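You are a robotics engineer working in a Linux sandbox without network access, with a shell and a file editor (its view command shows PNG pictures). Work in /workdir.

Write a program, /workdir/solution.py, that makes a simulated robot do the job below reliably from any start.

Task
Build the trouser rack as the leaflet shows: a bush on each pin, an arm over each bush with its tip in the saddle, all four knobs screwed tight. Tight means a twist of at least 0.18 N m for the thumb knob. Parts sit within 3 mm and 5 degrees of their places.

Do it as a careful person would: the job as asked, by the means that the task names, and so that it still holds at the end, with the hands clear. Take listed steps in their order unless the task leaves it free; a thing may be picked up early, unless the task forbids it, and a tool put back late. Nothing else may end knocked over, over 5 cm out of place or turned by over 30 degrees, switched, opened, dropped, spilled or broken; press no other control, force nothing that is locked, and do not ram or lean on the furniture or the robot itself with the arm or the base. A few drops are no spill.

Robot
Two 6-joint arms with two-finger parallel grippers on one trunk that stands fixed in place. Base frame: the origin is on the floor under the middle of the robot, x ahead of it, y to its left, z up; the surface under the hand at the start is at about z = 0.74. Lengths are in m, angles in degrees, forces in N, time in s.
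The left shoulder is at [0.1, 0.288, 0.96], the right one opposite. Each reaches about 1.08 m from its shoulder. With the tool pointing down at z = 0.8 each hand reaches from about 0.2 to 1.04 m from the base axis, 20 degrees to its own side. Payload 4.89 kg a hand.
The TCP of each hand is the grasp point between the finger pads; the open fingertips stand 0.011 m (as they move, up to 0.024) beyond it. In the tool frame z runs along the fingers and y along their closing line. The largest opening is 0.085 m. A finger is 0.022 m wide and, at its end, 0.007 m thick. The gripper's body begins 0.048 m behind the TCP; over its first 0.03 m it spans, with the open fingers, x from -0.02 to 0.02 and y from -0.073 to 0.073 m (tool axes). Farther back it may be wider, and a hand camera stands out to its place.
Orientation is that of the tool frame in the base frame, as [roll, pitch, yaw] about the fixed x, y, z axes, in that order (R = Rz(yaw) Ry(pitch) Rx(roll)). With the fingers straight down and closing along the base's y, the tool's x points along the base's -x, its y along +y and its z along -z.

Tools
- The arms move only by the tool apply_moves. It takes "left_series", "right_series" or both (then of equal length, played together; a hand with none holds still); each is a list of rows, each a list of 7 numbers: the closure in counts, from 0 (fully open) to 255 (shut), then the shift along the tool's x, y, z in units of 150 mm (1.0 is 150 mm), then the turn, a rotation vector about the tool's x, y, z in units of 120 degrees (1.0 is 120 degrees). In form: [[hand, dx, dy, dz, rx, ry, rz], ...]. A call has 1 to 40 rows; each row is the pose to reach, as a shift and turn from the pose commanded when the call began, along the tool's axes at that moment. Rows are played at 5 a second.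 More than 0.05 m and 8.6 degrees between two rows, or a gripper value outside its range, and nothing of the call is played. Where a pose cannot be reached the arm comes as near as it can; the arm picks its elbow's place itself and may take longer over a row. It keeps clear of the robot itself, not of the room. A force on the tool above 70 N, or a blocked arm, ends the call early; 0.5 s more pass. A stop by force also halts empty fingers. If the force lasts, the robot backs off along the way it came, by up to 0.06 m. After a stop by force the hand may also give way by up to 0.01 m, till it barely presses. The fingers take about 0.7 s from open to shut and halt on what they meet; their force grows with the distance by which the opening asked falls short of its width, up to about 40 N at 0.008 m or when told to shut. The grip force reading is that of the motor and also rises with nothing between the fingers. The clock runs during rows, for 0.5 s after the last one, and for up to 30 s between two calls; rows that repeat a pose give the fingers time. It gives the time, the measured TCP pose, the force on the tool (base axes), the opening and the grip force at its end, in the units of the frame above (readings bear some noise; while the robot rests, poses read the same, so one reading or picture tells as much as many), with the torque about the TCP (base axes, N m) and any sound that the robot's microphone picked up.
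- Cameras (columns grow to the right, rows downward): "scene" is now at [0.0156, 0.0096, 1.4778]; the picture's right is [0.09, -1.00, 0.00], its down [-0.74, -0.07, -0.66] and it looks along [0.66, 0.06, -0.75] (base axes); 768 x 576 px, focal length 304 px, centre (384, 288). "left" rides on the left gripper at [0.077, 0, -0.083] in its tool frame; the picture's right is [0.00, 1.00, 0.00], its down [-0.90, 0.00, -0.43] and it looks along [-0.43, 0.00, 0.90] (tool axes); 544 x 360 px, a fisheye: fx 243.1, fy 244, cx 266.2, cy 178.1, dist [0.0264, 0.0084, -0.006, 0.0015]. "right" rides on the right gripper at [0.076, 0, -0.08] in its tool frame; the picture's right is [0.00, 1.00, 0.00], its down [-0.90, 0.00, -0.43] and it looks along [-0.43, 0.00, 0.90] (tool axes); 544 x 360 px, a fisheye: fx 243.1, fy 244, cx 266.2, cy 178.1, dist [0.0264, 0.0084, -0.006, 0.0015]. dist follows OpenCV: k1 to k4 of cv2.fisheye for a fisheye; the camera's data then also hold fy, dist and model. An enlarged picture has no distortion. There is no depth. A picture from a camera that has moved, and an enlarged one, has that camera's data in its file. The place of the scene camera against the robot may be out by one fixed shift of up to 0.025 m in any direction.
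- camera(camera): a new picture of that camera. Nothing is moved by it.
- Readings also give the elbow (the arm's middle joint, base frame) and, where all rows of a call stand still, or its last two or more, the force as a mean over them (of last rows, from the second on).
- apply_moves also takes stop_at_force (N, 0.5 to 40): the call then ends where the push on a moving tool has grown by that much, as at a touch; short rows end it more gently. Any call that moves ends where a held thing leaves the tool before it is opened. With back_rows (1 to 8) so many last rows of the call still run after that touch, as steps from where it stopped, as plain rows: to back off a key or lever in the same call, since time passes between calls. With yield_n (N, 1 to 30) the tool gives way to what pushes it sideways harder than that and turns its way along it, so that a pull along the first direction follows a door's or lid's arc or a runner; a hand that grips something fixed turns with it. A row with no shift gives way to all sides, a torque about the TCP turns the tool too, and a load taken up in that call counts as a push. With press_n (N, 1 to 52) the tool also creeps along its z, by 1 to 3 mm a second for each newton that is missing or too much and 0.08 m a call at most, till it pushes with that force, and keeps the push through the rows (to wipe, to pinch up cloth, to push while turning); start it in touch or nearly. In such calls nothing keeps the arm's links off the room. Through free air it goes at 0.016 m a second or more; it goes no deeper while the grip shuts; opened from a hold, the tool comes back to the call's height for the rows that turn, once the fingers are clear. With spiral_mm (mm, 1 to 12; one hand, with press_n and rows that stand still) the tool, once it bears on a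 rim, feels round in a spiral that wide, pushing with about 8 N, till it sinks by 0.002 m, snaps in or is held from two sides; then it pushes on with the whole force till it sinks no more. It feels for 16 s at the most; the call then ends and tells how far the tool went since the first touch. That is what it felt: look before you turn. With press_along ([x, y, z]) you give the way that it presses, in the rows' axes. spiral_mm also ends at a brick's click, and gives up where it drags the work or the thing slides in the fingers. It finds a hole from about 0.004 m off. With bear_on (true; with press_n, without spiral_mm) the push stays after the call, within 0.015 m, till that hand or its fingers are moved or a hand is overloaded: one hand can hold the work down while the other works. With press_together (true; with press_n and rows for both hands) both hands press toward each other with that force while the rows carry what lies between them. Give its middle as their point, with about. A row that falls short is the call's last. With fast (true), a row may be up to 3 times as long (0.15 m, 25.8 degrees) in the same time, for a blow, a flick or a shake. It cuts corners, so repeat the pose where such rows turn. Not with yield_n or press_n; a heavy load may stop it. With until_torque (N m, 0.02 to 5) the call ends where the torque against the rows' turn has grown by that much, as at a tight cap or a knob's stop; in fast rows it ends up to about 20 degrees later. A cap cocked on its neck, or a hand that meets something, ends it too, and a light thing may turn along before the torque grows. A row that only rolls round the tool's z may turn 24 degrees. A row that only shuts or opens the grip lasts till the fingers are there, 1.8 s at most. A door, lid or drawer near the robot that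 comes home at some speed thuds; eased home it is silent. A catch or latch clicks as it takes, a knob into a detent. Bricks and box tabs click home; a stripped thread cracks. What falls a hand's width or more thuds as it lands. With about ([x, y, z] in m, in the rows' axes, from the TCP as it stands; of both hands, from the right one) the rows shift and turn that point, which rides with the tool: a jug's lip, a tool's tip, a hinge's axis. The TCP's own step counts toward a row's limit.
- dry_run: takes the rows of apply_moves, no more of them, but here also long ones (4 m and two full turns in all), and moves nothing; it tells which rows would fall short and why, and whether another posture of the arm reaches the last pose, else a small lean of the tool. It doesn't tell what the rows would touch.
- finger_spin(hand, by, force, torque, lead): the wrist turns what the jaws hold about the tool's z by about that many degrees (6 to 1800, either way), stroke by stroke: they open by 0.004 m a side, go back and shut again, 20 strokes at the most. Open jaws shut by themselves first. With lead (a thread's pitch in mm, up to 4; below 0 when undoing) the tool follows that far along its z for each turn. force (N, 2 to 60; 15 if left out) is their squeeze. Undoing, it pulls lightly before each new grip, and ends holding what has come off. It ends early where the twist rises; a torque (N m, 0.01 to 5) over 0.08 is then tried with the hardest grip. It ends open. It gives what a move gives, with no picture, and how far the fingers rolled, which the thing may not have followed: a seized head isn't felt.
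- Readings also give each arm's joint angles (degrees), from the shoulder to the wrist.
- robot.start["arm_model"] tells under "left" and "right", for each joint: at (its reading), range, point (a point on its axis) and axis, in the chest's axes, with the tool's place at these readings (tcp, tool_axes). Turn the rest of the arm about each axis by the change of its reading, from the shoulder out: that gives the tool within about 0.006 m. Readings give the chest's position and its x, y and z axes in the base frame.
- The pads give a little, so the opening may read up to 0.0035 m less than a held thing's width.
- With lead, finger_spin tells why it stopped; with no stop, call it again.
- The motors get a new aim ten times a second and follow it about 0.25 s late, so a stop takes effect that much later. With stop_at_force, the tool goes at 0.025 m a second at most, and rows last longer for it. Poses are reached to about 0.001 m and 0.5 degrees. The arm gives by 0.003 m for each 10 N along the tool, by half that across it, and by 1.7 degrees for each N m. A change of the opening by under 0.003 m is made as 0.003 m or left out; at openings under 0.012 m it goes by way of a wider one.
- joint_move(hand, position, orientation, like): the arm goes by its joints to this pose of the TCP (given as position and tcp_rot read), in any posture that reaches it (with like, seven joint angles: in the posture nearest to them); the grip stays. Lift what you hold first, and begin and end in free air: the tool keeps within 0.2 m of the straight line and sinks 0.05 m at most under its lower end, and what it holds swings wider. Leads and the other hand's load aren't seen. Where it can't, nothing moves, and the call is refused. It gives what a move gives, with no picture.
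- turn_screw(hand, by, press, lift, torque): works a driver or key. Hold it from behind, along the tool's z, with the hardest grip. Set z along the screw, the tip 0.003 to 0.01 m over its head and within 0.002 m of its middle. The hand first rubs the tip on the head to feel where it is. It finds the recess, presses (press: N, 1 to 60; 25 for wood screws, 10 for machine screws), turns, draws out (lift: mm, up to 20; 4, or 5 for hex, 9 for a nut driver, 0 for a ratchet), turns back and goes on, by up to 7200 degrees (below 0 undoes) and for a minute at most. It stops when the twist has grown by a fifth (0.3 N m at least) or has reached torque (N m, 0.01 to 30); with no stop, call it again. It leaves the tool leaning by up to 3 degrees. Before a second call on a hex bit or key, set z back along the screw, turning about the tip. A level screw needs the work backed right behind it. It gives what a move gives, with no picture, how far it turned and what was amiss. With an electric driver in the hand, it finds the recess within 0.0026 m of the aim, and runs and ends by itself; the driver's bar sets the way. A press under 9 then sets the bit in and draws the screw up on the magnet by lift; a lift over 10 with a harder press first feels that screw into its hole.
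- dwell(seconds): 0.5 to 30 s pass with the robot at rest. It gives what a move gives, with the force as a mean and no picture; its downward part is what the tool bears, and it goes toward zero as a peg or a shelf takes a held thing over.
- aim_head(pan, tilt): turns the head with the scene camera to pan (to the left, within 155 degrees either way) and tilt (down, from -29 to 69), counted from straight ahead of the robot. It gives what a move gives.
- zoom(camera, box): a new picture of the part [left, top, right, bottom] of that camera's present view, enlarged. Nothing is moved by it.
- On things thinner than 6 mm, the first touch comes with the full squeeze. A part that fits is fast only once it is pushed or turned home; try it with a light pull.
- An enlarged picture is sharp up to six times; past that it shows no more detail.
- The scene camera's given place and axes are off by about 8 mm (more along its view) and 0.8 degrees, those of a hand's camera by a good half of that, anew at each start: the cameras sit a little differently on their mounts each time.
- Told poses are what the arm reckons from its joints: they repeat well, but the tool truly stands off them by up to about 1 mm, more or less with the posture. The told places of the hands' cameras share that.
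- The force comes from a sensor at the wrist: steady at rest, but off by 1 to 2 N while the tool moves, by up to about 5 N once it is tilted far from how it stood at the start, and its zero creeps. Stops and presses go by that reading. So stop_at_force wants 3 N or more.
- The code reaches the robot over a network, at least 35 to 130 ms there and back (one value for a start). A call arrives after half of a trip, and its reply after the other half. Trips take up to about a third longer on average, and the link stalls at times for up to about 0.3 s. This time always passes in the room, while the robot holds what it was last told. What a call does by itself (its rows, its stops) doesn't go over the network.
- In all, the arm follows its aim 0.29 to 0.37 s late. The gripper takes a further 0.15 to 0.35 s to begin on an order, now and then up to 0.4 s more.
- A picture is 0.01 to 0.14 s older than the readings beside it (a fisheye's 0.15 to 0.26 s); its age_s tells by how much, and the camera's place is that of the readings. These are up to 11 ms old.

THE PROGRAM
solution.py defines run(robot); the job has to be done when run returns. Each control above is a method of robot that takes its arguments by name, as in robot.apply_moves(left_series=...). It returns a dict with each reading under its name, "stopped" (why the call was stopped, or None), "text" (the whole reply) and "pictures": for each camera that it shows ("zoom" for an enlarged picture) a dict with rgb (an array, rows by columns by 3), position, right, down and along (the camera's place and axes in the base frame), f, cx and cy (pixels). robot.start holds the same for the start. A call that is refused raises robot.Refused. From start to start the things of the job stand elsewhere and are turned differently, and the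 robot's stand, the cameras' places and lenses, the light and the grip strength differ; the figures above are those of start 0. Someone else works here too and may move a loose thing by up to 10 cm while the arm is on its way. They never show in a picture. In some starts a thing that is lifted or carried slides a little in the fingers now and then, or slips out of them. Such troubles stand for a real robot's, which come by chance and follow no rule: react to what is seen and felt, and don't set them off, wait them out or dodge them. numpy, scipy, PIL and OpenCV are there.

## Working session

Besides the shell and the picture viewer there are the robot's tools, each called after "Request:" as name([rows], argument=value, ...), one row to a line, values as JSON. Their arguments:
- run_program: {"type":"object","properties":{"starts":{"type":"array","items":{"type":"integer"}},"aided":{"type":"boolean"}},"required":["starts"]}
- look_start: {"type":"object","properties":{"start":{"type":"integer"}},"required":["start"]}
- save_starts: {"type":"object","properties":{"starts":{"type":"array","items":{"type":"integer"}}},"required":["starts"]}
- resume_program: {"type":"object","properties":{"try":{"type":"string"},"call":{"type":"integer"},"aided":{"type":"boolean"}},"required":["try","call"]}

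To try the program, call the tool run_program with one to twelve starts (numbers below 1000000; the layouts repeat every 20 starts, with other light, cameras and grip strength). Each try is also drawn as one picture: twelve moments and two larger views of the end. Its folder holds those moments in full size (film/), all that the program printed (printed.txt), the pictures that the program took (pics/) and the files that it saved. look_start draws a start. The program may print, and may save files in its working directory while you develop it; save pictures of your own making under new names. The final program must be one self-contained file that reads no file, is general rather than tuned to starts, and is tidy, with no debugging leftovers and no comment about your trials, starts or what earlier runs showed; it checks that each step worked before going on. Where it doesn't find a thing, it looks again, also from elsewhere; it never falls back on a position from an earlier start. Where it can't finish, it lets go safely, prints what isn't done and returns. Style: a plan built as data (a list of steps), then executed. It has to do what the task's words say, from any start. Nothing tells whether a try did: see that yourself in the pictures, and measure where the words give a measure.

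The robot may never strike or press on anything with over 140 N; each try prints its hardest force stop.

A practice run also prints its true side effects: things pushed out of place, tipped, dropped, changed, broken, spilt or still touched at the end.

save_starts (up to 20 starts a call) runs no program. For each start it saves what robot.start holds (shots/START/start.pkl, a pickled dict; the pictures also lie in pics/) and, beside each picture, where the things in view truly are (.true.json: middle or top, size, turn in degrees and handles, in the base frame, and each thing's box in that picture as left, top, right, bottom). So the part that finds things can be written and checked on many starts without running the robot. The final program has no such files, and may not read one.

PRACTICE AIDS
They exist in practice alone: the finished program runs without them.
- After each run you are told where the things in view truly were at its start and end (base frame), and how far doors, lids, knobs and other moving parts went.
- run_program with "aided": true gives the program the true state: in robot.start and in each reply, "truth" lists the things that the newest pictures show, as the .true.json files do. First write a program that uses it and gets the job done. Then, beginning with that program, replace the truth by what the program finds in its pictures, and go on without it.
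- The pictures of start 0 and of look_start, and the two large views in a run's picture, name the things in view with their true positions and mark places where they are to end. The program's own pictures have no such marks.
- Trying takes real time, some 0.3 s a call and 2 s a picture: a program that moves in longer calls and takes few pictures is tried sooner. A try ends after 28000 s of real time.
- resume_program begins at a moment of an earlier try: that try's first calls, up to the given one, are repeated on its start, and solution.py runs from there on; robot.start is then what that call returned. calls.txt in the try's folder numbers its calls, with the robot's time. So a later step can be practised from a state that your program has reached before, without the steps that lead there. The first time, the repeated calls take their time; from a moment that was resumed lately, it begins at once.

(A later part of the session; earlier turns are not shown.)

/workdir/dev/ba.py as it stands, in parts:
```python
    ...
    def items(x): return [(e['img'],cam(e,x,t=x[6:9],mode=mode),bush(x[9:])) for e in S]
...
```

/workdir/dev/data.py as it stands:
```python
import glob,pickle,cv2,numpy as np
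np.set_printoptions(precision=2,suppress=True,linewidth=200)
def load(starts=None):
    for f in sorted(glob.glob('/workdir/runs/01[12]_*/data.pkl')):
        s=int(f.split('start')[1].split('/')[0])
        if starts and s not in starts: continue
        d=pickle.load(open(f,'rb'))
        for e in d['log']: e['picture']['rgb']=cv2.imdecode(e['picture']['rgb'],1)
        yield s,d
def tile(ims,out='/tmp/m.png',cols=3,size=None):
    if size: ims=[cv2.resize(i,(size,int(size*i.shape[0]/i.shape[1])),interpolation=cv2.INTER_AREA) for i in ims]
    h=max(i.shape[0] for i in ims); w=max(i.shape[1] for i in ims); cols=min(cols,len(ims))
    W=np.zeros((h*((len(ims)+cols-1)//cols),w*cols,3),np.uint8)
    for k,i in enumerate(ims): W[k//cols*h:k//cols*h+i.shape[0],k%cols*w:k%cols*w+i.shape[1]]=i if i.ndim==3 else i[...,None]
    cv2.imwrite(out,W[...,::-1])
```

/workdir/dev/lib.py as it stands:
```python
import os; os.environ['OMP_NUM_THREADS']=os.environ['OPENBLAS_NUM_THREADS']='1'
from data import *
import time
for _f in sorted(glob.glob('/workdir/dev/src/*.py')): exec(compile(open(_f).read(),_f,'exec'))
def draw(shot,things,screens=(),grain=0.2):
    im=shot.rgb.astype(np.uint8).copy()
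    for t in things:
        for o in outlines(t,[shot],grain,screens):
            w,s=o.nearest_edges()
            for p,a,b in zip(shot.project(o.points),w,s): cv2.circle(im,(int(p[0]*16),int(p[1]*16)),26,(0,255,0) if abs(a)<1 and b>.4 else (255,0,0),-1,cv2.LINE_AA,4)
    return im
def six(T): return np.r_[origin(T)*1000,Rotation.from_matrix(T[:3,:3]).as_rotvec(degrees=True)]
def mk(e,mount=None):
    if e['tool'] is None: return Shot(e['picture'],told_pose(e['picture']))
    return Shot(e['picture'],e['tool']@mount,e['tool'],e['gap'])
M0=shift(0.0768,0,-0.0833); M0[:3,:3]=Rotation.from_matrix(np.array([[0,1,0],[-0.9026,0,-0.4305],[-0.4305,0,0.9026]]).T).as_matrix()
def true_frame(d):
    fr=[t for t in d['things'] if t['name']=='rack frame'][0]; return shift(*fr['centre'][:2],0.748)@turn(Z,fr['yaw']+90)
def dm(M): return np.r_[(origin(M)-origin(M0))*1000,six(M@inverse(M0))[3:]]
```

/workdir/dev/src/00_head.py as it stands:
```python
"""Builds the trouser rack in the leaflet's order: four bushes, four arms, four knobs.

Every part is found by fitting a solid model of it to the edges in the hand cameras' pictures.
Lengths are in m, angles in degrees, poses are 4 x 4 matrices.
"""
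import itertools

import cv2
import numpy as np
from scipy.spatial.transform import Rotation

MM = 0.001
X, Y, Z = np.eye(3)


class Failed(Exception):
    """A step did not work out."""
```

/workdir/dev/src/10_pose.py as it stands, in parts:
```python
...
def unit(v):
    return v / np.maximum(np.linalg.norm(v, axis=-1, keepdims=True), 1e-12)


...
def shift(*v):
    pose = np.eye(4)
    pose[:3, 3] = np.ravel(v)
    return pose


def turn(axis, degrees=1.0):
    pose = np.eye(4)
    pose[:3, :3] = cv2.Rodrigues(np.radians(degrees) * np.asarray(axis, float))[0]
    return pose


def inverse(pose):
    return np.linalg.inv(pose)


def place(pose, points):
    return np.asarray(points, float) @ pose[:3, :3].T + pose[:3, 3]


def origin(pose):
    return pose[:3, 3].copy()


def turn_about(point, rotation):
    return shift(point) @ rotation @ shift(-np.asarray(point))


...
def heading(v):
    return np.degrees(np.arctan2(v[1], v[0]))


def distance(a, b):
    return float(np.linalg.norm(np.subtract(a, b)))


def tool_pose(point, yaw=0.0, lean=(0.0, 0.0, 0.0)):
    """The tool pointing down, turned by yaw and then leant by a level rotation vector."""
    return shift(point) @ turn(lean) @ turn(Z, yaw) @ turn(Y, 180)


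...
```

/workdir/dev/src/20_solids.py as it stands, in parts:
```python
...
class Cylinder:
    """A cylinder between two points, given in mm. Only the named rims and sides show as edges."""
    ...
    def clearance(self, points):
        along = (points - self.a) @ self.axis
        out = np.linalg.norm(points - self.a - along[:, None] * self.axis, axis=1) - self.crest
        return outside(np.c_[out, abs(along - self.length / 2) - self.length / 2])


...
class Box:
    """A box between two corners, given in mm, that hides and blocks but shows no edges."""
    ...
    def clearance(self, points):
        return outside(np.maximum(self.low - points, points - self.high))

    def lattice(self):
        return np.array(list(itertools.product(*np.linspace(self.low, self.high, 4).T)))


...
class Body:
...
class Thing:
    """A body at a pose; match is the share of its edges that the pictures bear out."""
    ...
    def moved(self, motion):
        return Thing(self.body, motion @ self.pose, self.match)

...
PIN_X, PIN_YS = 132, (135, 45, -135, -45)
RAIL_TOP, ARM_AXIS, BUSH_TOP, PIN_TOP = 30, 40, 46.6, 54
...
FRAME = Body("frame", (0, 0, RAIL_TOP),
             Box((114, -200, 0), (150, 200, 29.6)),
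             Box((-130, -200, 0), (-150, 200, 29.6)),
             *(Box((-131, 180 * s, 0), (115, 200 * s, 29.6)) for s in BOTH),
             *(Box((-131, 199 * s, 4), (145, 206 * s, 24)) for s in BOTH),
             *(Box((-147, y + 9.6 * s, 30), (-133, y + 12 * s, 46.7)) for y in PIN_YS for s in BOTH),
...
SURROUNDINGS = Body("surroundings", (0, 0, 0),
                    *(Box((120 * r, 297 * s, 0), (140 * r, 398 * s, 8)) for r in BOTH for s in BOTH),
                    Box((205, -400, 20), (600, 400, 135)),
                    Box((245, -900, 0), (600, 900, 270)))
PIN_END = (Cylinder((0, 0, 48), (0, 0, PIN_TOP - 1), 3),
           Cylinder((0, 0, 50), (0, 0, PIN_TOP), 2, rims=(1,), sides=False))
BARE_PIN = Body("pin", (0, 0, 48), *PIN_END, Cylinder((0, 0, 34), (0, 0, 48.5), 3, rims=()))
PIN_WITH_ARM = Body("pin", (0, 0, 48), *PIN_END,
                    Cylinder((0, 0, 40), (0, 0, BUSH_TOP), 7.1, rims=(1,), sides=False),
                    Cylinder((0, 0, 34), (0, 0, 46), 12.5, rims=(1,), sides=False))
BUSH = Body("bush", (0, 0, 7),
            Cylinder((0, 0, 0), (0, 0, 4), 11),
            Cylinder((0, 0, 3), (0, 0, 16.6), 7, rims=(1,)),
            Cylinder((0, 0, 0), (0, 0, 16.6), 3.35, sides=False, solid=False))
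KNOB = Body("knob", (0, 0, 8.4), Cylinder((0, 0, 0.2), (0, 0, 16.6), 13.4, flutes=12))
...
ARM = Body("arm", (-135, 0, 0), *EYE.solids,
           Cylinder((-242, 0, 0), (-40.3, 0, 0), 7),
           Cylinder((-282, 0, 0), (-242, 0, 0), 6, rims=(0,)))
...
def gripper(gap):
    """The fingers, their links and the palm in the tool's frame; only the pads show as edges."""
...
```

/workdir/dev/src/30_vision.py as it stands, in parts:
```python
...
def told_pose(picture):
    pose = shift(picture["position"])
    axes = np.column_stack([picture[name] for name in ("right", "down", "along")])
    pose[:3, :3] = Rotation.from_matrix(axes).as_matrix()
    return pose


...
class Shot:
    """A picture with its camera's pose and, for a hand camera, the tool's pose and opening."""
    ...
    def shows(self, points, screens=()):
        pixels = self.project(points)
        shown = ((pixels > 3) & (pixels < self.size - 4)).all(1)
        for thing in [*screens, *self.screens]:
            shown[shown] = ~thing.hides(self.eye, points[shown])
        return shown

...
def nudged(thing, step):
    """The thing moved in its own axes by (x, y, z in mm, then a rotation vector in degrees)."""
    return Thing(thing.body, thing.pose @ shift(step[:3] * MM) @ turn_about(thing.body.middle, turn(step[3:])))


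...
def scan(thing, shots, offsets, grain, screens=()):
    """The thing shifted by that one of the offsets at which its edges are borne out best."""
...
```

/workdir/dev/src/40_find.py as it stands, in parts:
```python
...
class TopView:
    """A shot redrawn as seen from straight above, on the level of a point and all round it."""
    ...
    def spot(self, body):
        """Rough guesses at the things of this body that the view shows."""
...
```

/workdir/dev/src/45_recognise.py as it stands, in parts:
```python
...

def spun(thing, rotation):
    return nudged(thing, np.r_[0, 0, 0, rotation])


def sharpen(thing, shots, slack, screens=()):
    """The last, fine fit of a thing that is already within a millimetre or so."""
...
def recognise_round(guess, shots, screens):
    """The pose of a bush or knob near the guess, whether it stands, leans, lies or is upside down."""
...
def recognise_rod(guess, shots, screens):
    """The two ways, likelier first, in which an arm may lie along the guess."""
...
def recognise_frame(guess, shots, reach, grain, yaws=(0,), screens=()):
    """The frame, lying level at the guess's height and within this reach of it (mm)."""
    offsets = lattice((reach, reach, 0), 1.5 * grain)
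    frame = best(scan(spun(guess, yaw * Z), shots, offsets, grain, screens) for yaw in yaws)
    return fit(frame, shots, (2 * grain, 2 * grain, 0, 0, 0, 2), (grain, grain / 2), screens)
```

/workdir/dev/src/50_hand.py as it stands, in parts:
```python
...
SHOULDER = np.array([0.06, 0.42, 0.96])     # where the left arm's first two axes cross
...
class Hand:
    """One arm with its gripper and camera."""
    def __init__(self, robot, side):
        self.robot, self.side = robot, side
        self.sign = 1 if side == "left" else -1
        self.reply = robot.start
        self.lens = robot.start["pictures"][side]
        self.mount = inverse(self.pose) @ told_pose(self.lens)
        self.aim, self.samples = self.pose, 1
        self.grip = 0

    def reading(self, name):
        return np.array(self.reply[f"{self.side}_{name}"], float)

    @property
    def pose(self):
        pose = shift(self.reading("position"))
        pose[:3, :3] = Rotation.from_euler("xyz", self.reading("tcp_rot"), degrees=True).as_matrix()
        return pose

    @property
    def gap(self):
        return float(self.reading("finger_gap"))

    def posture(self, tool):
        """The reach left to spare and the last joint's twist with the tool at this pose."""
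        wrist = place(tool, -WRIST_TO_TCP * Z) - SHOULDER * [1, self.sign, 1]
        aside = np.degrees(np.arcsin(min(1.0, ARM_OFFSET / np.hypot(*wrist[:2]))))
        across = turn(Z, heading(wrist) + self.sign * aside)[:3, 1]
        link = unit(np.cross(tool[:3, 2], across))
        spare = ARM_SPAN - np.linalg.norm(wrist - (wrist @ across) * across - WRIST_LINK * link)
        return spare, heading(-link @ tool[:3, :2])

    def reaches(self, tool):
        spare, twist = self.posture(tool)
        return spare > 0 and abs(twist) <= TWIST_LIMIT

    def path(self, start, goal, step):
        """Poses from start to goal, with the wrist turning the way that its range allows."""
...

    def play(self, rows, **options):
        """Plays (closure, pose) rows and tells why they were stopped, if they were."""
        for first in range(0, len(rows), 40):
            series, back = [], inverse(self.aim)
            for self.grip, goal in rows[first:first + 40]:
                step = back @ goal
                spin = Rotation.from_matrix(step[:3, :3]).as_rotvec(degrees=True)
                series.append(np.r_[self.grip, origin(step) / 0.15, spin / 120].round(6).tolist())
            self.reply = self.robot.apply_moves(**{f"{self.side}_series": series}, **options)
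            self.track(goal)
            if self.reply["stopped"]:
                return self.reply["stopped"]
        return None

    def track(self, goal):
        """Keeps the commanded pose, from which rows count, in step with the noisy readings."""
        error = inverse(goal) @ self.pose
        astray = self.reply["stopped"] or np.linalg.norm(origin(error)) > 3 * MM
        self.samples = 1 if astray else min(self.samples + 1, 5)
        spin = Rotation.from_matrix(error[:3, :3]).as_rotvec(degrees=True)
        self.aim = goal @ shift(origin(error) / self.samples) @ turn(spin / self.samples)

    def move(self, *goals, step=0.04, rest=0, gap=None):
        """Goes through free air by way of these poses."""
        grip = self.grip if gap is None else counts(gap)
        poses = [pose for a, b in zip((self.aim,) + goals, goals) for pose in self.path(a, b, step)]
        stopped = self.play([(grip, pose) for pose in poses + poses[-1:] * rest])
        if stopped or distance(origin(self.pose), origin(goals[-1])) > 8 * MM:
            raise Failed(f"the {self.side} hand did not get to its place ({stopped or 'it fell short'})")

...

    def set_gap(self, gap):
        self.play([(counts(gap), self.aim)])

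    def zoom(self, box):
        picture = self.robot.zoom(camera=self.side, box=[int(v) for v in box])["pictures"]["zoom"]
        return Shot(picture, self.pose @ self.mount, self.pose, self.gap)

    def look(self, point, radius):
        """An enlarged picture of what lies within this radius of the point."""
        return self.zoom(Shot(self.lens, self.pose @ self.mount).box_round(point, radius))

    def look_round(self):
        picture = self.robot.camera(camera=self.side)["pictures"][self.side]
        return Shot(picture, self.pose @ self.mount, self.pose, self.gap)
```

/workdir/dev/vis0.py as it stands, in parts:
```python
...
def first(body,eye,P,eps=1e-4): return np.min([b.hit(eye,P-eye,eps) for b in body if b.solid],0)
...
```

```bash
cd /workdir/dev; python3 - <<'E'
p='src/00_head.py'; s=open(p).read()
s=s.replace("import itertools\n","import collections\nimport itertools\n")
open(p,'w').write(s)
p='src/10_pose.py'; s=open(p).read()
s=s.replace('''def turn(axis''','''def raised(pose, mm):
    return shift(mm * MM * Z) @ pose


def turn(axis''')
open(p,'w').write(s)
p='src/20_solids.py'; s=open(p).read()
s+='''def hull(gap):
    """Points all through the gripper, its camera and the wrist, in the tool's frame."""
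    boxes = [solid for solid in gripper(gap).solids if solid.solid]
    boxes += [Box((38, -22, -112), (100, 22, -68)), Box((-45, -45, -290), (45, 45, -150))]
    return np.vstack([box.lattice() for box in boxes])


'''
open(p,'w').write(s)
p='src/50_hand.py'; s=open(p).read()
s=s.replace('''        self.grip = 0

''','''        self.grip = 0
        self.held = None        # the part between the fingers, in the tool's frame

''')
s=s.replace('''    def posture(self''','''    @property
    def force(self):
        return self.reading("contact_force")

    @property
    def torque(self):
        return self.reading("ft_torque")[2]

    @property
    def twist(self):
        return self.posture(self.aim)[1]

    def posture(self''')
s=s.replace('''    def play(self, rows, **options):''','''    def series(self, rows):
        """(closure, pose) rows in the form that the robot takes."""
        steps = [(grip, inverse(self.aim) @ goal) for grip, goal in rows]
        return {f"{self.side}_series": [np.r_[grip, origin(step) / 0.15, rotation(step) / 120].round(6).tolist()
                                        for grip, step in steps]}

    def play(self, rows, **options):''')
a=s.index("            series, back = [], inverse"); b=s.index("            self.track(goal)")
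s=s[:a]+'''            batch = rows[first:first + 40]
            self.reply = self.robot.apply_moves(**self.series(batch), **options)
            self.grip, goal = batch[-1]
'''+s[b:]
a=s.index("        astray = "); b=s.index("    def move(")
s=s[:a]+'''        astray = np.linalg.norm(origin(error)) > 3 * MM or np.linalg.norm(rotation(error)) > 2
        self.samples = 1 if astray or self.reply["stopped"] else min(self.samples + 1, 5)
        self.aim = goal @ shift(origin(error) / self.samples) @ turn(rotation(error) / self.samples)

'''+s[b:]
s=s.replace('''    def set_gap(''','''    def press(self, goal):
        """Goes a short way to a goal that may lie just inside something, and gives the force at rest there."""
        poses = self.path(self.aim, goal, 2 * MM)
        if not self.play([(self.grip, pose) for pose in poses + poses[-1:] * 3]):
            self.aim = goal
        return self.force

    def roll(self, rows, **options):
        """Plays (closure, degrees about the tool's z, way along it) rows and tells whether they were stopped."""
        series = [[float(grip), 0.0, 0.0, float(way / 0.15), 0.0, 0.0, float(degrees / 120)]
                  for grip, degrees, way in rows]
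        self.reply = self.robot.apply_moves(**{f"{self.side}_series": series}, **options)
        self.grip, degrees, way = rows[-1]
        self.track(self.aim @ shift(way * Z) @ turn(Z, degrees))
        return bool(self.reply["stopped"])

    def set_gap(''')
s=s[:s.index("    def look_round")].rstrip()+"\n\n\n"
open(p,'w').write(s)
p='src/10_pose.py'; s=open(p).read()
s=s.replace('''def turn_about(point, rotation):
    return shift(point) @ rotation @''','''def rotation(pose):
    return Rotation.from_matrix(pose[:3, :3]).as_rotvec(degrees=True)


def turn_about(point, motion):
    return shift(point) @ motion @''')
open(p,'w').write(s)
p='src/45_recognise.py'; s=open(p).read()
s=s.replace("def spun(thing, rotation):\n    return nudged(thing, np.r_[0, 0, 0, rotation])","def spun(thing, spin):\n    return nudged(thing, np.r_[0, 0, 0, spin])")
open(p,'w').write(s)
E
cat > src/55_bench.py <<'E'
# ---------------------------------------------------------------------------------- the bench

BOARD_TOP = 0.748
CARRY = 110         # mm over the board at which the TCP crosses the work
MAX_LEAN = 36

# Of each sort of part: the opening that it is approached with (mm), the least scores for spotting
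# and for recognising it, and its height (mm) as it meets what it goes on and once it is seated.
Sort = collections.namedtuple("Sort", "opening spotted recognised meets seat")
SORTS = {BUSH: Sort(30, 0.38, 0.28, PIN_TOP, RAIL_TOP),
         ARM: Sort(26, 0.70, 0.33, BUSH_TOP + 6, ARM_AXIS),
         KNOB: Sort(40, 0.62, 0.18, PIN_TOP - 0.8, BUSH_TOP)}

# Places on the table to look for parts at, in mm from the frame's middle and toward the hand's side.
LOOKOUTS = ((0, 330), (0, 90), (-110, 200), (110, 250), (0, 520), (110, 0), (-110, -100), (0, -250))


class Bench:
    """The robot's hands and what is known of the work on the table."""

    def __init__(self, robot):
        self.robot = robot
        self.hands = {side: Hand(robot, side) for side in ("left", "right")}
        self.frame = Thing(FRAME, shift(0.58, 0, BOARD_TOP))
        self.fitted = []        # (body, pin) of the parts on the frame
        self.loose = []         # parts spotted on the table
        self.spoilt = []        # grips that did not work

    def at(self, x, y, z):
        return self.frame.pose @ shift(x * MM, y * MM, z * MM)

    def local(self, point):
        return place(inverse(self.frame.pose), point) / MM

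    def seat(self, body, pin):
        return Thing(body, self.at(PIN_X, pin, SORTS[body].seat))

    def rack(self, but=None):
        return [self.frame] + [self.seat(*part) for part in self.fitted if part != but]

    def obstacles(self, but=None):
        """All that a hand keeps off while it deals with the given part."""
        near = 0.06 if but and but.body is ARM else 0.018
        others = [thing for thing in self.loose if not but or (
            but.clearance(thing.middle)[0] > 5 * MM
            and not (thing.body is but.body and distance(thing.middle, but.middle) < near / 2))]
        return self.rack() + others + [Thing(SURROUNDINGS, self.frame.pose)]

    def travel(self, hand, goal, gap=None):
        """Takes the hand to the goal over the top of the work, turning far only where there is room."""
        way = [raised(pose, max(0, CARRY - self.local(origin(pose))[2])) for pose in (hand.aim, goal)]
        if abs(hand.posture(goal)[1] - hand.twist) > 100:
            clearing = origin(self.at(-40, 150 * hand.sign, CARRY + 20))
            way[1:1] = [shift(clearing - origin(pose)) @ pose for pose in way]
        elif distance(origin(hand.aim)[:2], origin(goal)[:2]) < 6 * MM:
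            way = []
        hand.move(*way, goal, step=0.025 if hand.held else 0.04, rest=2, gap=gap)

    def stand(self, hand, tool, gap=None):
        """Takes the hand to a viewpoint, or as near to it as its reach and the surroundings allow."""
        around, points = Thing(SURROUNDINGS, self.frame.pose), hull(gap or hand.gap)
        home = unit((SHOULDER * [1, hand.sign, 1] - origin(tool)) * [1, 1, 0])
        for _ in range(80):
            if hand.posture(tool)[0] > 2 * MM and around.clearance(place(tool, points)).min() > 0:
                break
            tool = shift(4 * MM * home) @ tool
        self.travel(hand, tool, gap)

    def choose(self, hand, options, gap, obstacles, floor):
        """The cheapest of the (cost, tool pose) options, once the want of room at each is counted in."""
        points = np.vstack([hull(gap) - back * Z for back in (0, 0.03)])
        choice, least = None, np.inf
        options = [(cost + abs(hand.posture(tool)[1]) / 15, tool) for cost, tool in options
                   if hand.reaches(tool) and hand.reaches(tool @ shift(-0.045 * Z))]
        for cost, tool in sorted(options, key=lambda option: option[0]):
            if cost >= least:
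                break
            there = place(tool, points)
            room = min(there[:, 2].min() - floor + 5 * MM, *(thing.clearance(there).min() for thing in obstacles))
            cost += max(0, 6 - room / MM) ** 3
            cost += 60 * sum(abs(place(spoilt, points) - there).max() < 0.03 for spoilt in self.spoilt)
            if cost < least:
                choice, least = tool, cost
        if choice is None:
            raise Failed(f"the {hand.side} hand cannot reach there")
        return choice

    def survey(self, hand, x, y):
        """Notes the loose parts that a look from high above this place shows."""
        self.stand(hand, tool_pose(origin(self.at(x - 70, y, 240))), gap=0.085)
        shot = hand.zoom((100, 0, 432, 240))
        view, rack = TopView(shot, origin(self.at(x, y, 8))), self.rack()
        self.loose = []
        for body, sort in SORTS.items():
            for thing in view.spot(body):
                spots = place(thing.pose, body.middle + np.outer((-0.08, 0, 0.08), X) * (body is ARM))
                sightlines = spots[:, None] + np.linspace(0, 0.07, 15)[:, None] * unit(shot.eye - spots)[:, None]
                gaps = [min(fixed.clearance(line).min() for fixed in rack) for line in sightlines]
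                if thing.match > sort.spotted and max(gaps) > 3 * MM:
                    self.loose.append(thing)

    def examine(self, hand, guess, screens):
        """The pose of the part near the guess, from close looks at it."""
        gap = SORTS[guess.body].opening * MM
        if guess.body is ARM:
            point, radius = place(guess.pose, -0.04 * X), 0.07
            views = [(45, 0), (-45, 0)]
            yaw = (heading(guess.pose[:3, 0]) + 90) % 180 - 90
        else:
            point, radius = guess.middle, 0.035
            views = [(45, 0), (-45, 0), (0, 60 * hand.sign)]
            yaw = heading(self.frame.pose[:3, 0])
        over = np.r_[point[:2], max(BOARD_TOP + CARRY * MM, point[2] + 0.08)]
        shots = []
        for aside, swivel in views:
            self.stand(hand, tool_pose(over, yaw + swivel) @ shift(aside * MM * Y), gap)
            shots.append(hand.look(point, radius))
        return (recognise_arm if guess.body is ARM else recognise_round)(guess, shots, screens)

    def guesses(self, hand, body):
        """Yields likely poses of a loose part, looking at ever more of the table; the hand's own side first."""
        tried = []
        for least_y, (x, y) in itertools.product((0, -np.inf), LOOKOUTS):
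            for _ in range(3):
                self.survey(hand, x, y * hand.sign)
                fresh = [thing for thing in self.loose if thing.body is body
                         and self.local(thing.middle)[1] * hand.sign > least_y
                         and abs(self.local(thing.middle)[0]) < 240
                         and hand.posture(tool_pose(thing.middle))[0] > 0
                         and all(distance(thing.middle, spot) > 12 * MM for side, spot in tried if side == least_y)]
                if not fresh:
                    break
                guess = fresh[0]
                tried.append((least_y, guess.middle))
                if body is ARM:
                    yaw = (heading(guess.pose[:3, 0]) + 90) % 180 - 90
                    self.stand(hand, tool_pose(guess.middle + 0.18 * Z, yaw), gap=0.085)
                    yield from recognise_rod(guess, [hand.zoom((125, 0, 407, 282))], self.rack())
                else:
                    yield guess

    def find(self, hand, body, lately=None):
        """A loose part of this body, looked for first where it lately was."""
        for guess in itertools.chain([lately] if lately else [], self.guesses(hand, body)):
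            part = self.examine(hand, guess, self.rack())
            taken = any(distance(part.middle, self.seat(*it).middle) < 0.01 for it in self.fitted if it[0] is body)
            if part.match > SORTS[body].recognised and not taken:
                return part
        raise Failed(f"no loose {body.name} is to be seen within the {hand.side} hand's reach")


E
```

```text
(no output)
```

```bash
cd /workdir/dev; cat > src/60_setup.py <<'E'
# ------------------------------------------------------------------ the frame and the cameras

def park(bench):
    """Takes both hands clear of the work and out of the head camera's sight."""
    for hand in sorted(bench.hands.values(), key=lambda hand: hand.aim[2, 3]):
        rest = tool_pose((0.45, 0.52 * hand.sign, 1.06))
        if not np.allclose(hand.aim, rest, atol=0.01):
            bench.travel(hand, rest)


def take_turn(bench, side):
    """The hand of this side, once the other one is out of its way."""
    hand = bench.hands[side]
    if any(other.aim[2, 3] < 1.05 for other in bench.hands.values() if other is not hand):
        park(bench)
    return hand


def spot_frame(bench):
    """Finds the frame to within a few centimetres with the head camera."""
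    park(bench)
    for pan, tilt in ((0, 52), (0, 40), (20, 52), (-20, 52)):
        bench.robot.aim_head(pan=pan, tilt=tilt)
        picture = bench.robot.camera(camera="scene")["pictures"]["scene"]
        guess = Thing(FRAME, turn(Z, pan) @ shift(0.74 / np.tan(np.radians(tilt)), 0, BOARD_TOP))
        frame = recognise_frame(guess, [Shot(picture, told_pose(picture))], 250, 5, range(-30, 31, 3))
        if frame.match > 0.3:
            bench.frame = frame
            return
    raise Failed("the head camera does not show the frame")


def find_frame(bench, side):
    """Finds the frame to within a few millimetres with a hand camera."""
    hand, shots = take_turn(bench, side), []
    for yaw in (0, 60 * hand.sign):
        bench.stand(hand, tool_pose(origin(bench.at(-20, 20 * hand.sign, 190)), yaw), None if hand.held else 0.085)
        shots.append(hand.zoom((110, 0, 422, 290)))
    frame = recognise_frame(bench.frame, shots, 90, 2, range(-3, 4))
    if frame.match < 0.25:
        raise Failed(f"the {side} camera does not show the frame")
    bench.frame = frame


def find_fingers(bench, side):
    """Corrects the place of a hand's camera by where it sees the finger pads."""
    hand = take_turn(bench, side)
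    for x, y, gap in ((-60, 0, 0.0285), (-90, 60, 0.024), (-30, 100, 0.032)):
        bench.stand(hand, tool_pose(origin(bench.at(x, y * hand.sign, CARRY))), gap)
        shot = hand.look(place(hand.pose, 0.01 * Z), 0.035)
        pads = scan(shot.screens.pop(), [shot], lattice((15, 15, 18), 1.5), 1.0)
        pads = fit(pads, [shot], (5, 5, 5, 0, 0, 0), (1, 0.5, 0.25, 0.12))
        if pads.match > 0.45:
            hand.mount = inverse(pads.pose) @ shot.camera
            return
    raise Failed(f"the {side} camera does not show its fingers")


def true_up_camera(bench, side, pin):
    """Corrects the pose of a hand's camera so that a seated bush is in one place from every viewpoint."""
    hand, bush, shots = take_turn(bench, side), bench.seat(BUSH, pin), []
    for aside, height, yaw in ((0, 0, 80), (50, 0, 0), (0, 80, 0), (-50, 0, 0), (0, 0, -80)):
        bench.stand(hand, tool_pose(origin(bench.at(PIN_X, pin + aside, CARRY + height)), yaw), 0.04)
        shots.append(hand.look(bush.middle, 0.03))
    bush = recognise_round(bush, shots, [bench.frame])
    # The unknowns: the camera's shift (mm) and turn about the fingertips (degrees), and the bush's shift (mm).
    tips = 0.02 * Z
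    ray = unit(tips - origin(hand.mount))
    rows = [np.c_[0.4 * np.eye(3) - 0.33 * np.outer(ray, ray), np.zeros((3, 6))], 0.15 * np.eye(3, 9, 3)]
    misses = [np.zeros(6)]
    for shot in shots:
        seen = sharpen(bush, [shot], (1, 1, 1, 0.5, 0.5, 0), [bench.frame])
        if seen.match < SORTS[BUSH].recognised:
            raise Failed(f"the {side} camera does not show the bush from all sides")
        point = place(inverse(shot.tool), seen.middle)
        ray = unit(point - origin(hand.mount))
        weight = np.eye(3) - 0.8 * np.outer(ray, ray)
        lever = np.radians(np.cross(np.eye(3), (point - tips) / MM)).T
        rows.append(weight @ np.c_[np.eye(3), lever, -shot.tool[:3, :3].T])
        misses.append(weight @ (place(inverse(shot.tool), bush.middle) - point) / MM)
    change = np.linalg.lstsq(np.vstack(rows), np.concatenate(misses), rcond=None)[0]
    hand.mount = shift(change[:3] * MM) @ turn_about(tips, turn(change[3:6])) @ hand.mount


def sight(bench, hand, pin, tool):
    """The uppermost thing on a pin, seen from both sides of this tool pose; the frame is set by the pin."""
    body, height = BARE_PIN, 0
    if (ARM, pin) in bench.fitted:
        body = PIN_WITH_ARM
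    elif (BUSH, pin) in bench.fitted:
        body, height = BUSH, RAIL_TOP
    top, shots = Thing(body, bench.at(PIN_X, pin, height)), []
    for aside in (0.06, -0.06):
        view = tool @ shift(0, aside, -0.045)
        bench.stand(hand, raised(view, CARRY - bench.local(origin(view))[2]))
        shots.append(hand.look(top.middle, 0.028))
    top = scan(top, shots, lattice((9, 9, 3), 0.75), 0.5)
    top = fit(top, shots, (1, 1, 1, 0, 0, 0), (0.5, 0.3, 0.15))
    if top.match < 0.22:
        raise Moved("the pin is not where the frame was last seen")
    end = fit(Thing(PIN_END, raised(top.pose, -height)), shots, (0.2, 0.2, 0, 0, 0, 0), (0.2, 0.15))
    bench.frame = bench.frame.moved(shift(origin(end.pose) - origin(bench.at(PIN_X, pin, 0))))
    return top


def sight_both(bench, hand, pin, tool):
    """Like sight, and the frame's heading is set by the line to the next pin."""
    other = next(y for y in PIN_YS if y * pin > 0 and y != pin)
    across = bench.frame.pose[:3, 1] * (other - pin) * MM
    sight(bench, hand, other, shift(across) @ tool)
    there = origin(bench.at(PIN_X, other, 0))
    top = sight(bench, hand, pin, tool)
    here = origin(bench.at(PIN_X, pin, 0))
    if abs(distance(here, there) - np.linalg.norm(across)) > 1.2 * MM:
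        raise Moved("the pins do not seem to stand as far apart as they should")
    bench.frame = bench.frame.moved(turn_about(here, turn(Z, heading(there - here) - heading(across))))
    return top


E
python3 - <<'E'
p='src/20_solids.py'; s=open(p).read()
s=s.replace('''PIN_END = (Cylinder((0, 0, 48), (0, 0, PIN_TOP - 1), 3),
           Cylinder(''','''PIN_END = Body("pin", (0, 0, 48),
               Cylinder((0, 0, 48), (0, 0, PIN_TOP - 1), 3, rims=(1,)),
               Cylinder(''')
s=s.replace("*PIN_END,","*PIN_END.solids,").replace("(0, 0, 48.5), 3, rims=())","(0, 0, 46.5), 3, rims=(1,))")
open(p,'w').write(s)
p='src/00_head.py'; s=open(p).read()
s+='''class Moved(Failed):
    """The frame is not where it was."""


'''
open(p,'w').write(s)
E
cat > /tmp/v.py <<'E'
import sys; sys.path.insert(0,'/workdir/dev')
from lib import *
MS=pickle.load(open('/workdir/dev/mounts.pkl','rb')); R=[]
zs=np.arange(43,50,.5)
for s,d in load():
  F=true_frame(d); row=[]
  for e in d['log']:
    if e['tag']=='pin':
        sh=mk(e,MS[s,e['side']]); P=Thing(BARE_PIN,F@shift(.132,e['thing'],0))
        f=fit(scan(P,[sh],lattice((9,9,0),.75),.5),[sh],(1,1,0,0,0,0),(.5,.3,.15)); row.append('%.1f %.2f'%(distance(f.middle,P.middle)/MM,f.match))
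        R.append([scan(Thing(Body('r',(0,0,48),Cylinder((0,0,z),(0,0,53),3,rims=(0,),sides=False)),f.pose),[sh],np.zeros((1,3)),.15).match for z in zs])
    if e['tag']=='fing' and e['gap']<.04:
        sh=mk(e,M0); p=fit(scan(sh.screens.pop(),[sh],lattice((15,15,18),1.5),1.),[sh],(5,5,5,0,0,0),(1,.5,.25,.12)); M=inverse(p.pose)@sh.camera
        row.append('pads %.2f %.1f'%(p.match,distance(place(M@inverse(MS[s,e['side']]),.02*Z),.02*Z)/MM))
  print(s,*row,sep=' | ')
print(np.c_[zs,np.mean(R,0)].T)
E
python3 /tmp/v.py
```

```text
4 | pads 0.67 0.6 | 0.2 0.39 | 0.4 0.38 | pads 0.70 0.9 | 0.8 0.41 | 0.7 0.43
1 | pads 0.83 0.0 | 0.4 0.29 | 0.3 0.32 | pads 0.65 0.3 | 1.0 0.36 | 0.7 0.47
13 | pads 0.72 0.2 | 0.7 0.42 | 0.6 0.40 | pads 0.81 0.7 | 0.8 0.35 | 0.9 0.42
14 | pads 0.78 0.3 | 1.1 0.31 | 1.1 0.30 | pads 0.75 0.7 | 2.2 0.48 | 2.1 0.40
17 | pads 0.62 0.2 | 0.6 0.45 | 1.4 0.45 | pads 0.72 0.5 | 1.0 0.49 | 0.9 0.53
5 | pads 0.84 0.2 | 0.7 0.44 | 0.9 0.44 | pads 0.76 0.6 | 1.0 0.40 | 0.8 0.43
7 | pads 0.81 0.1 | 3.7 0.26 | 3.8 0.22 | pads 0.84 0.4 | 0.7 0.46 | 0.8 0.41
8 | pads 0.77 0.3 | 1.3 0.50 | 1.2 0.50 | pads 0.85 0.1 | 0.9 0.37 | 0.6 0.41
9 | pads 0.67 1.0 | 1.9 0.44 | 1.3 0.44 | pads 0.57 0.7 | 1.2 0.33 | 1.2 0.44
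[[43.   43.5  44.   44.5  45.   45.5  46.   46.5  47.   47.5  48.   48.5  49.   49.5 ]
 [ 0.18  0.17  0.16  0.15  0.14  0.15  0.18  0.25  0.4   0.41  0.29  0.22  0.19  0.19]]
```

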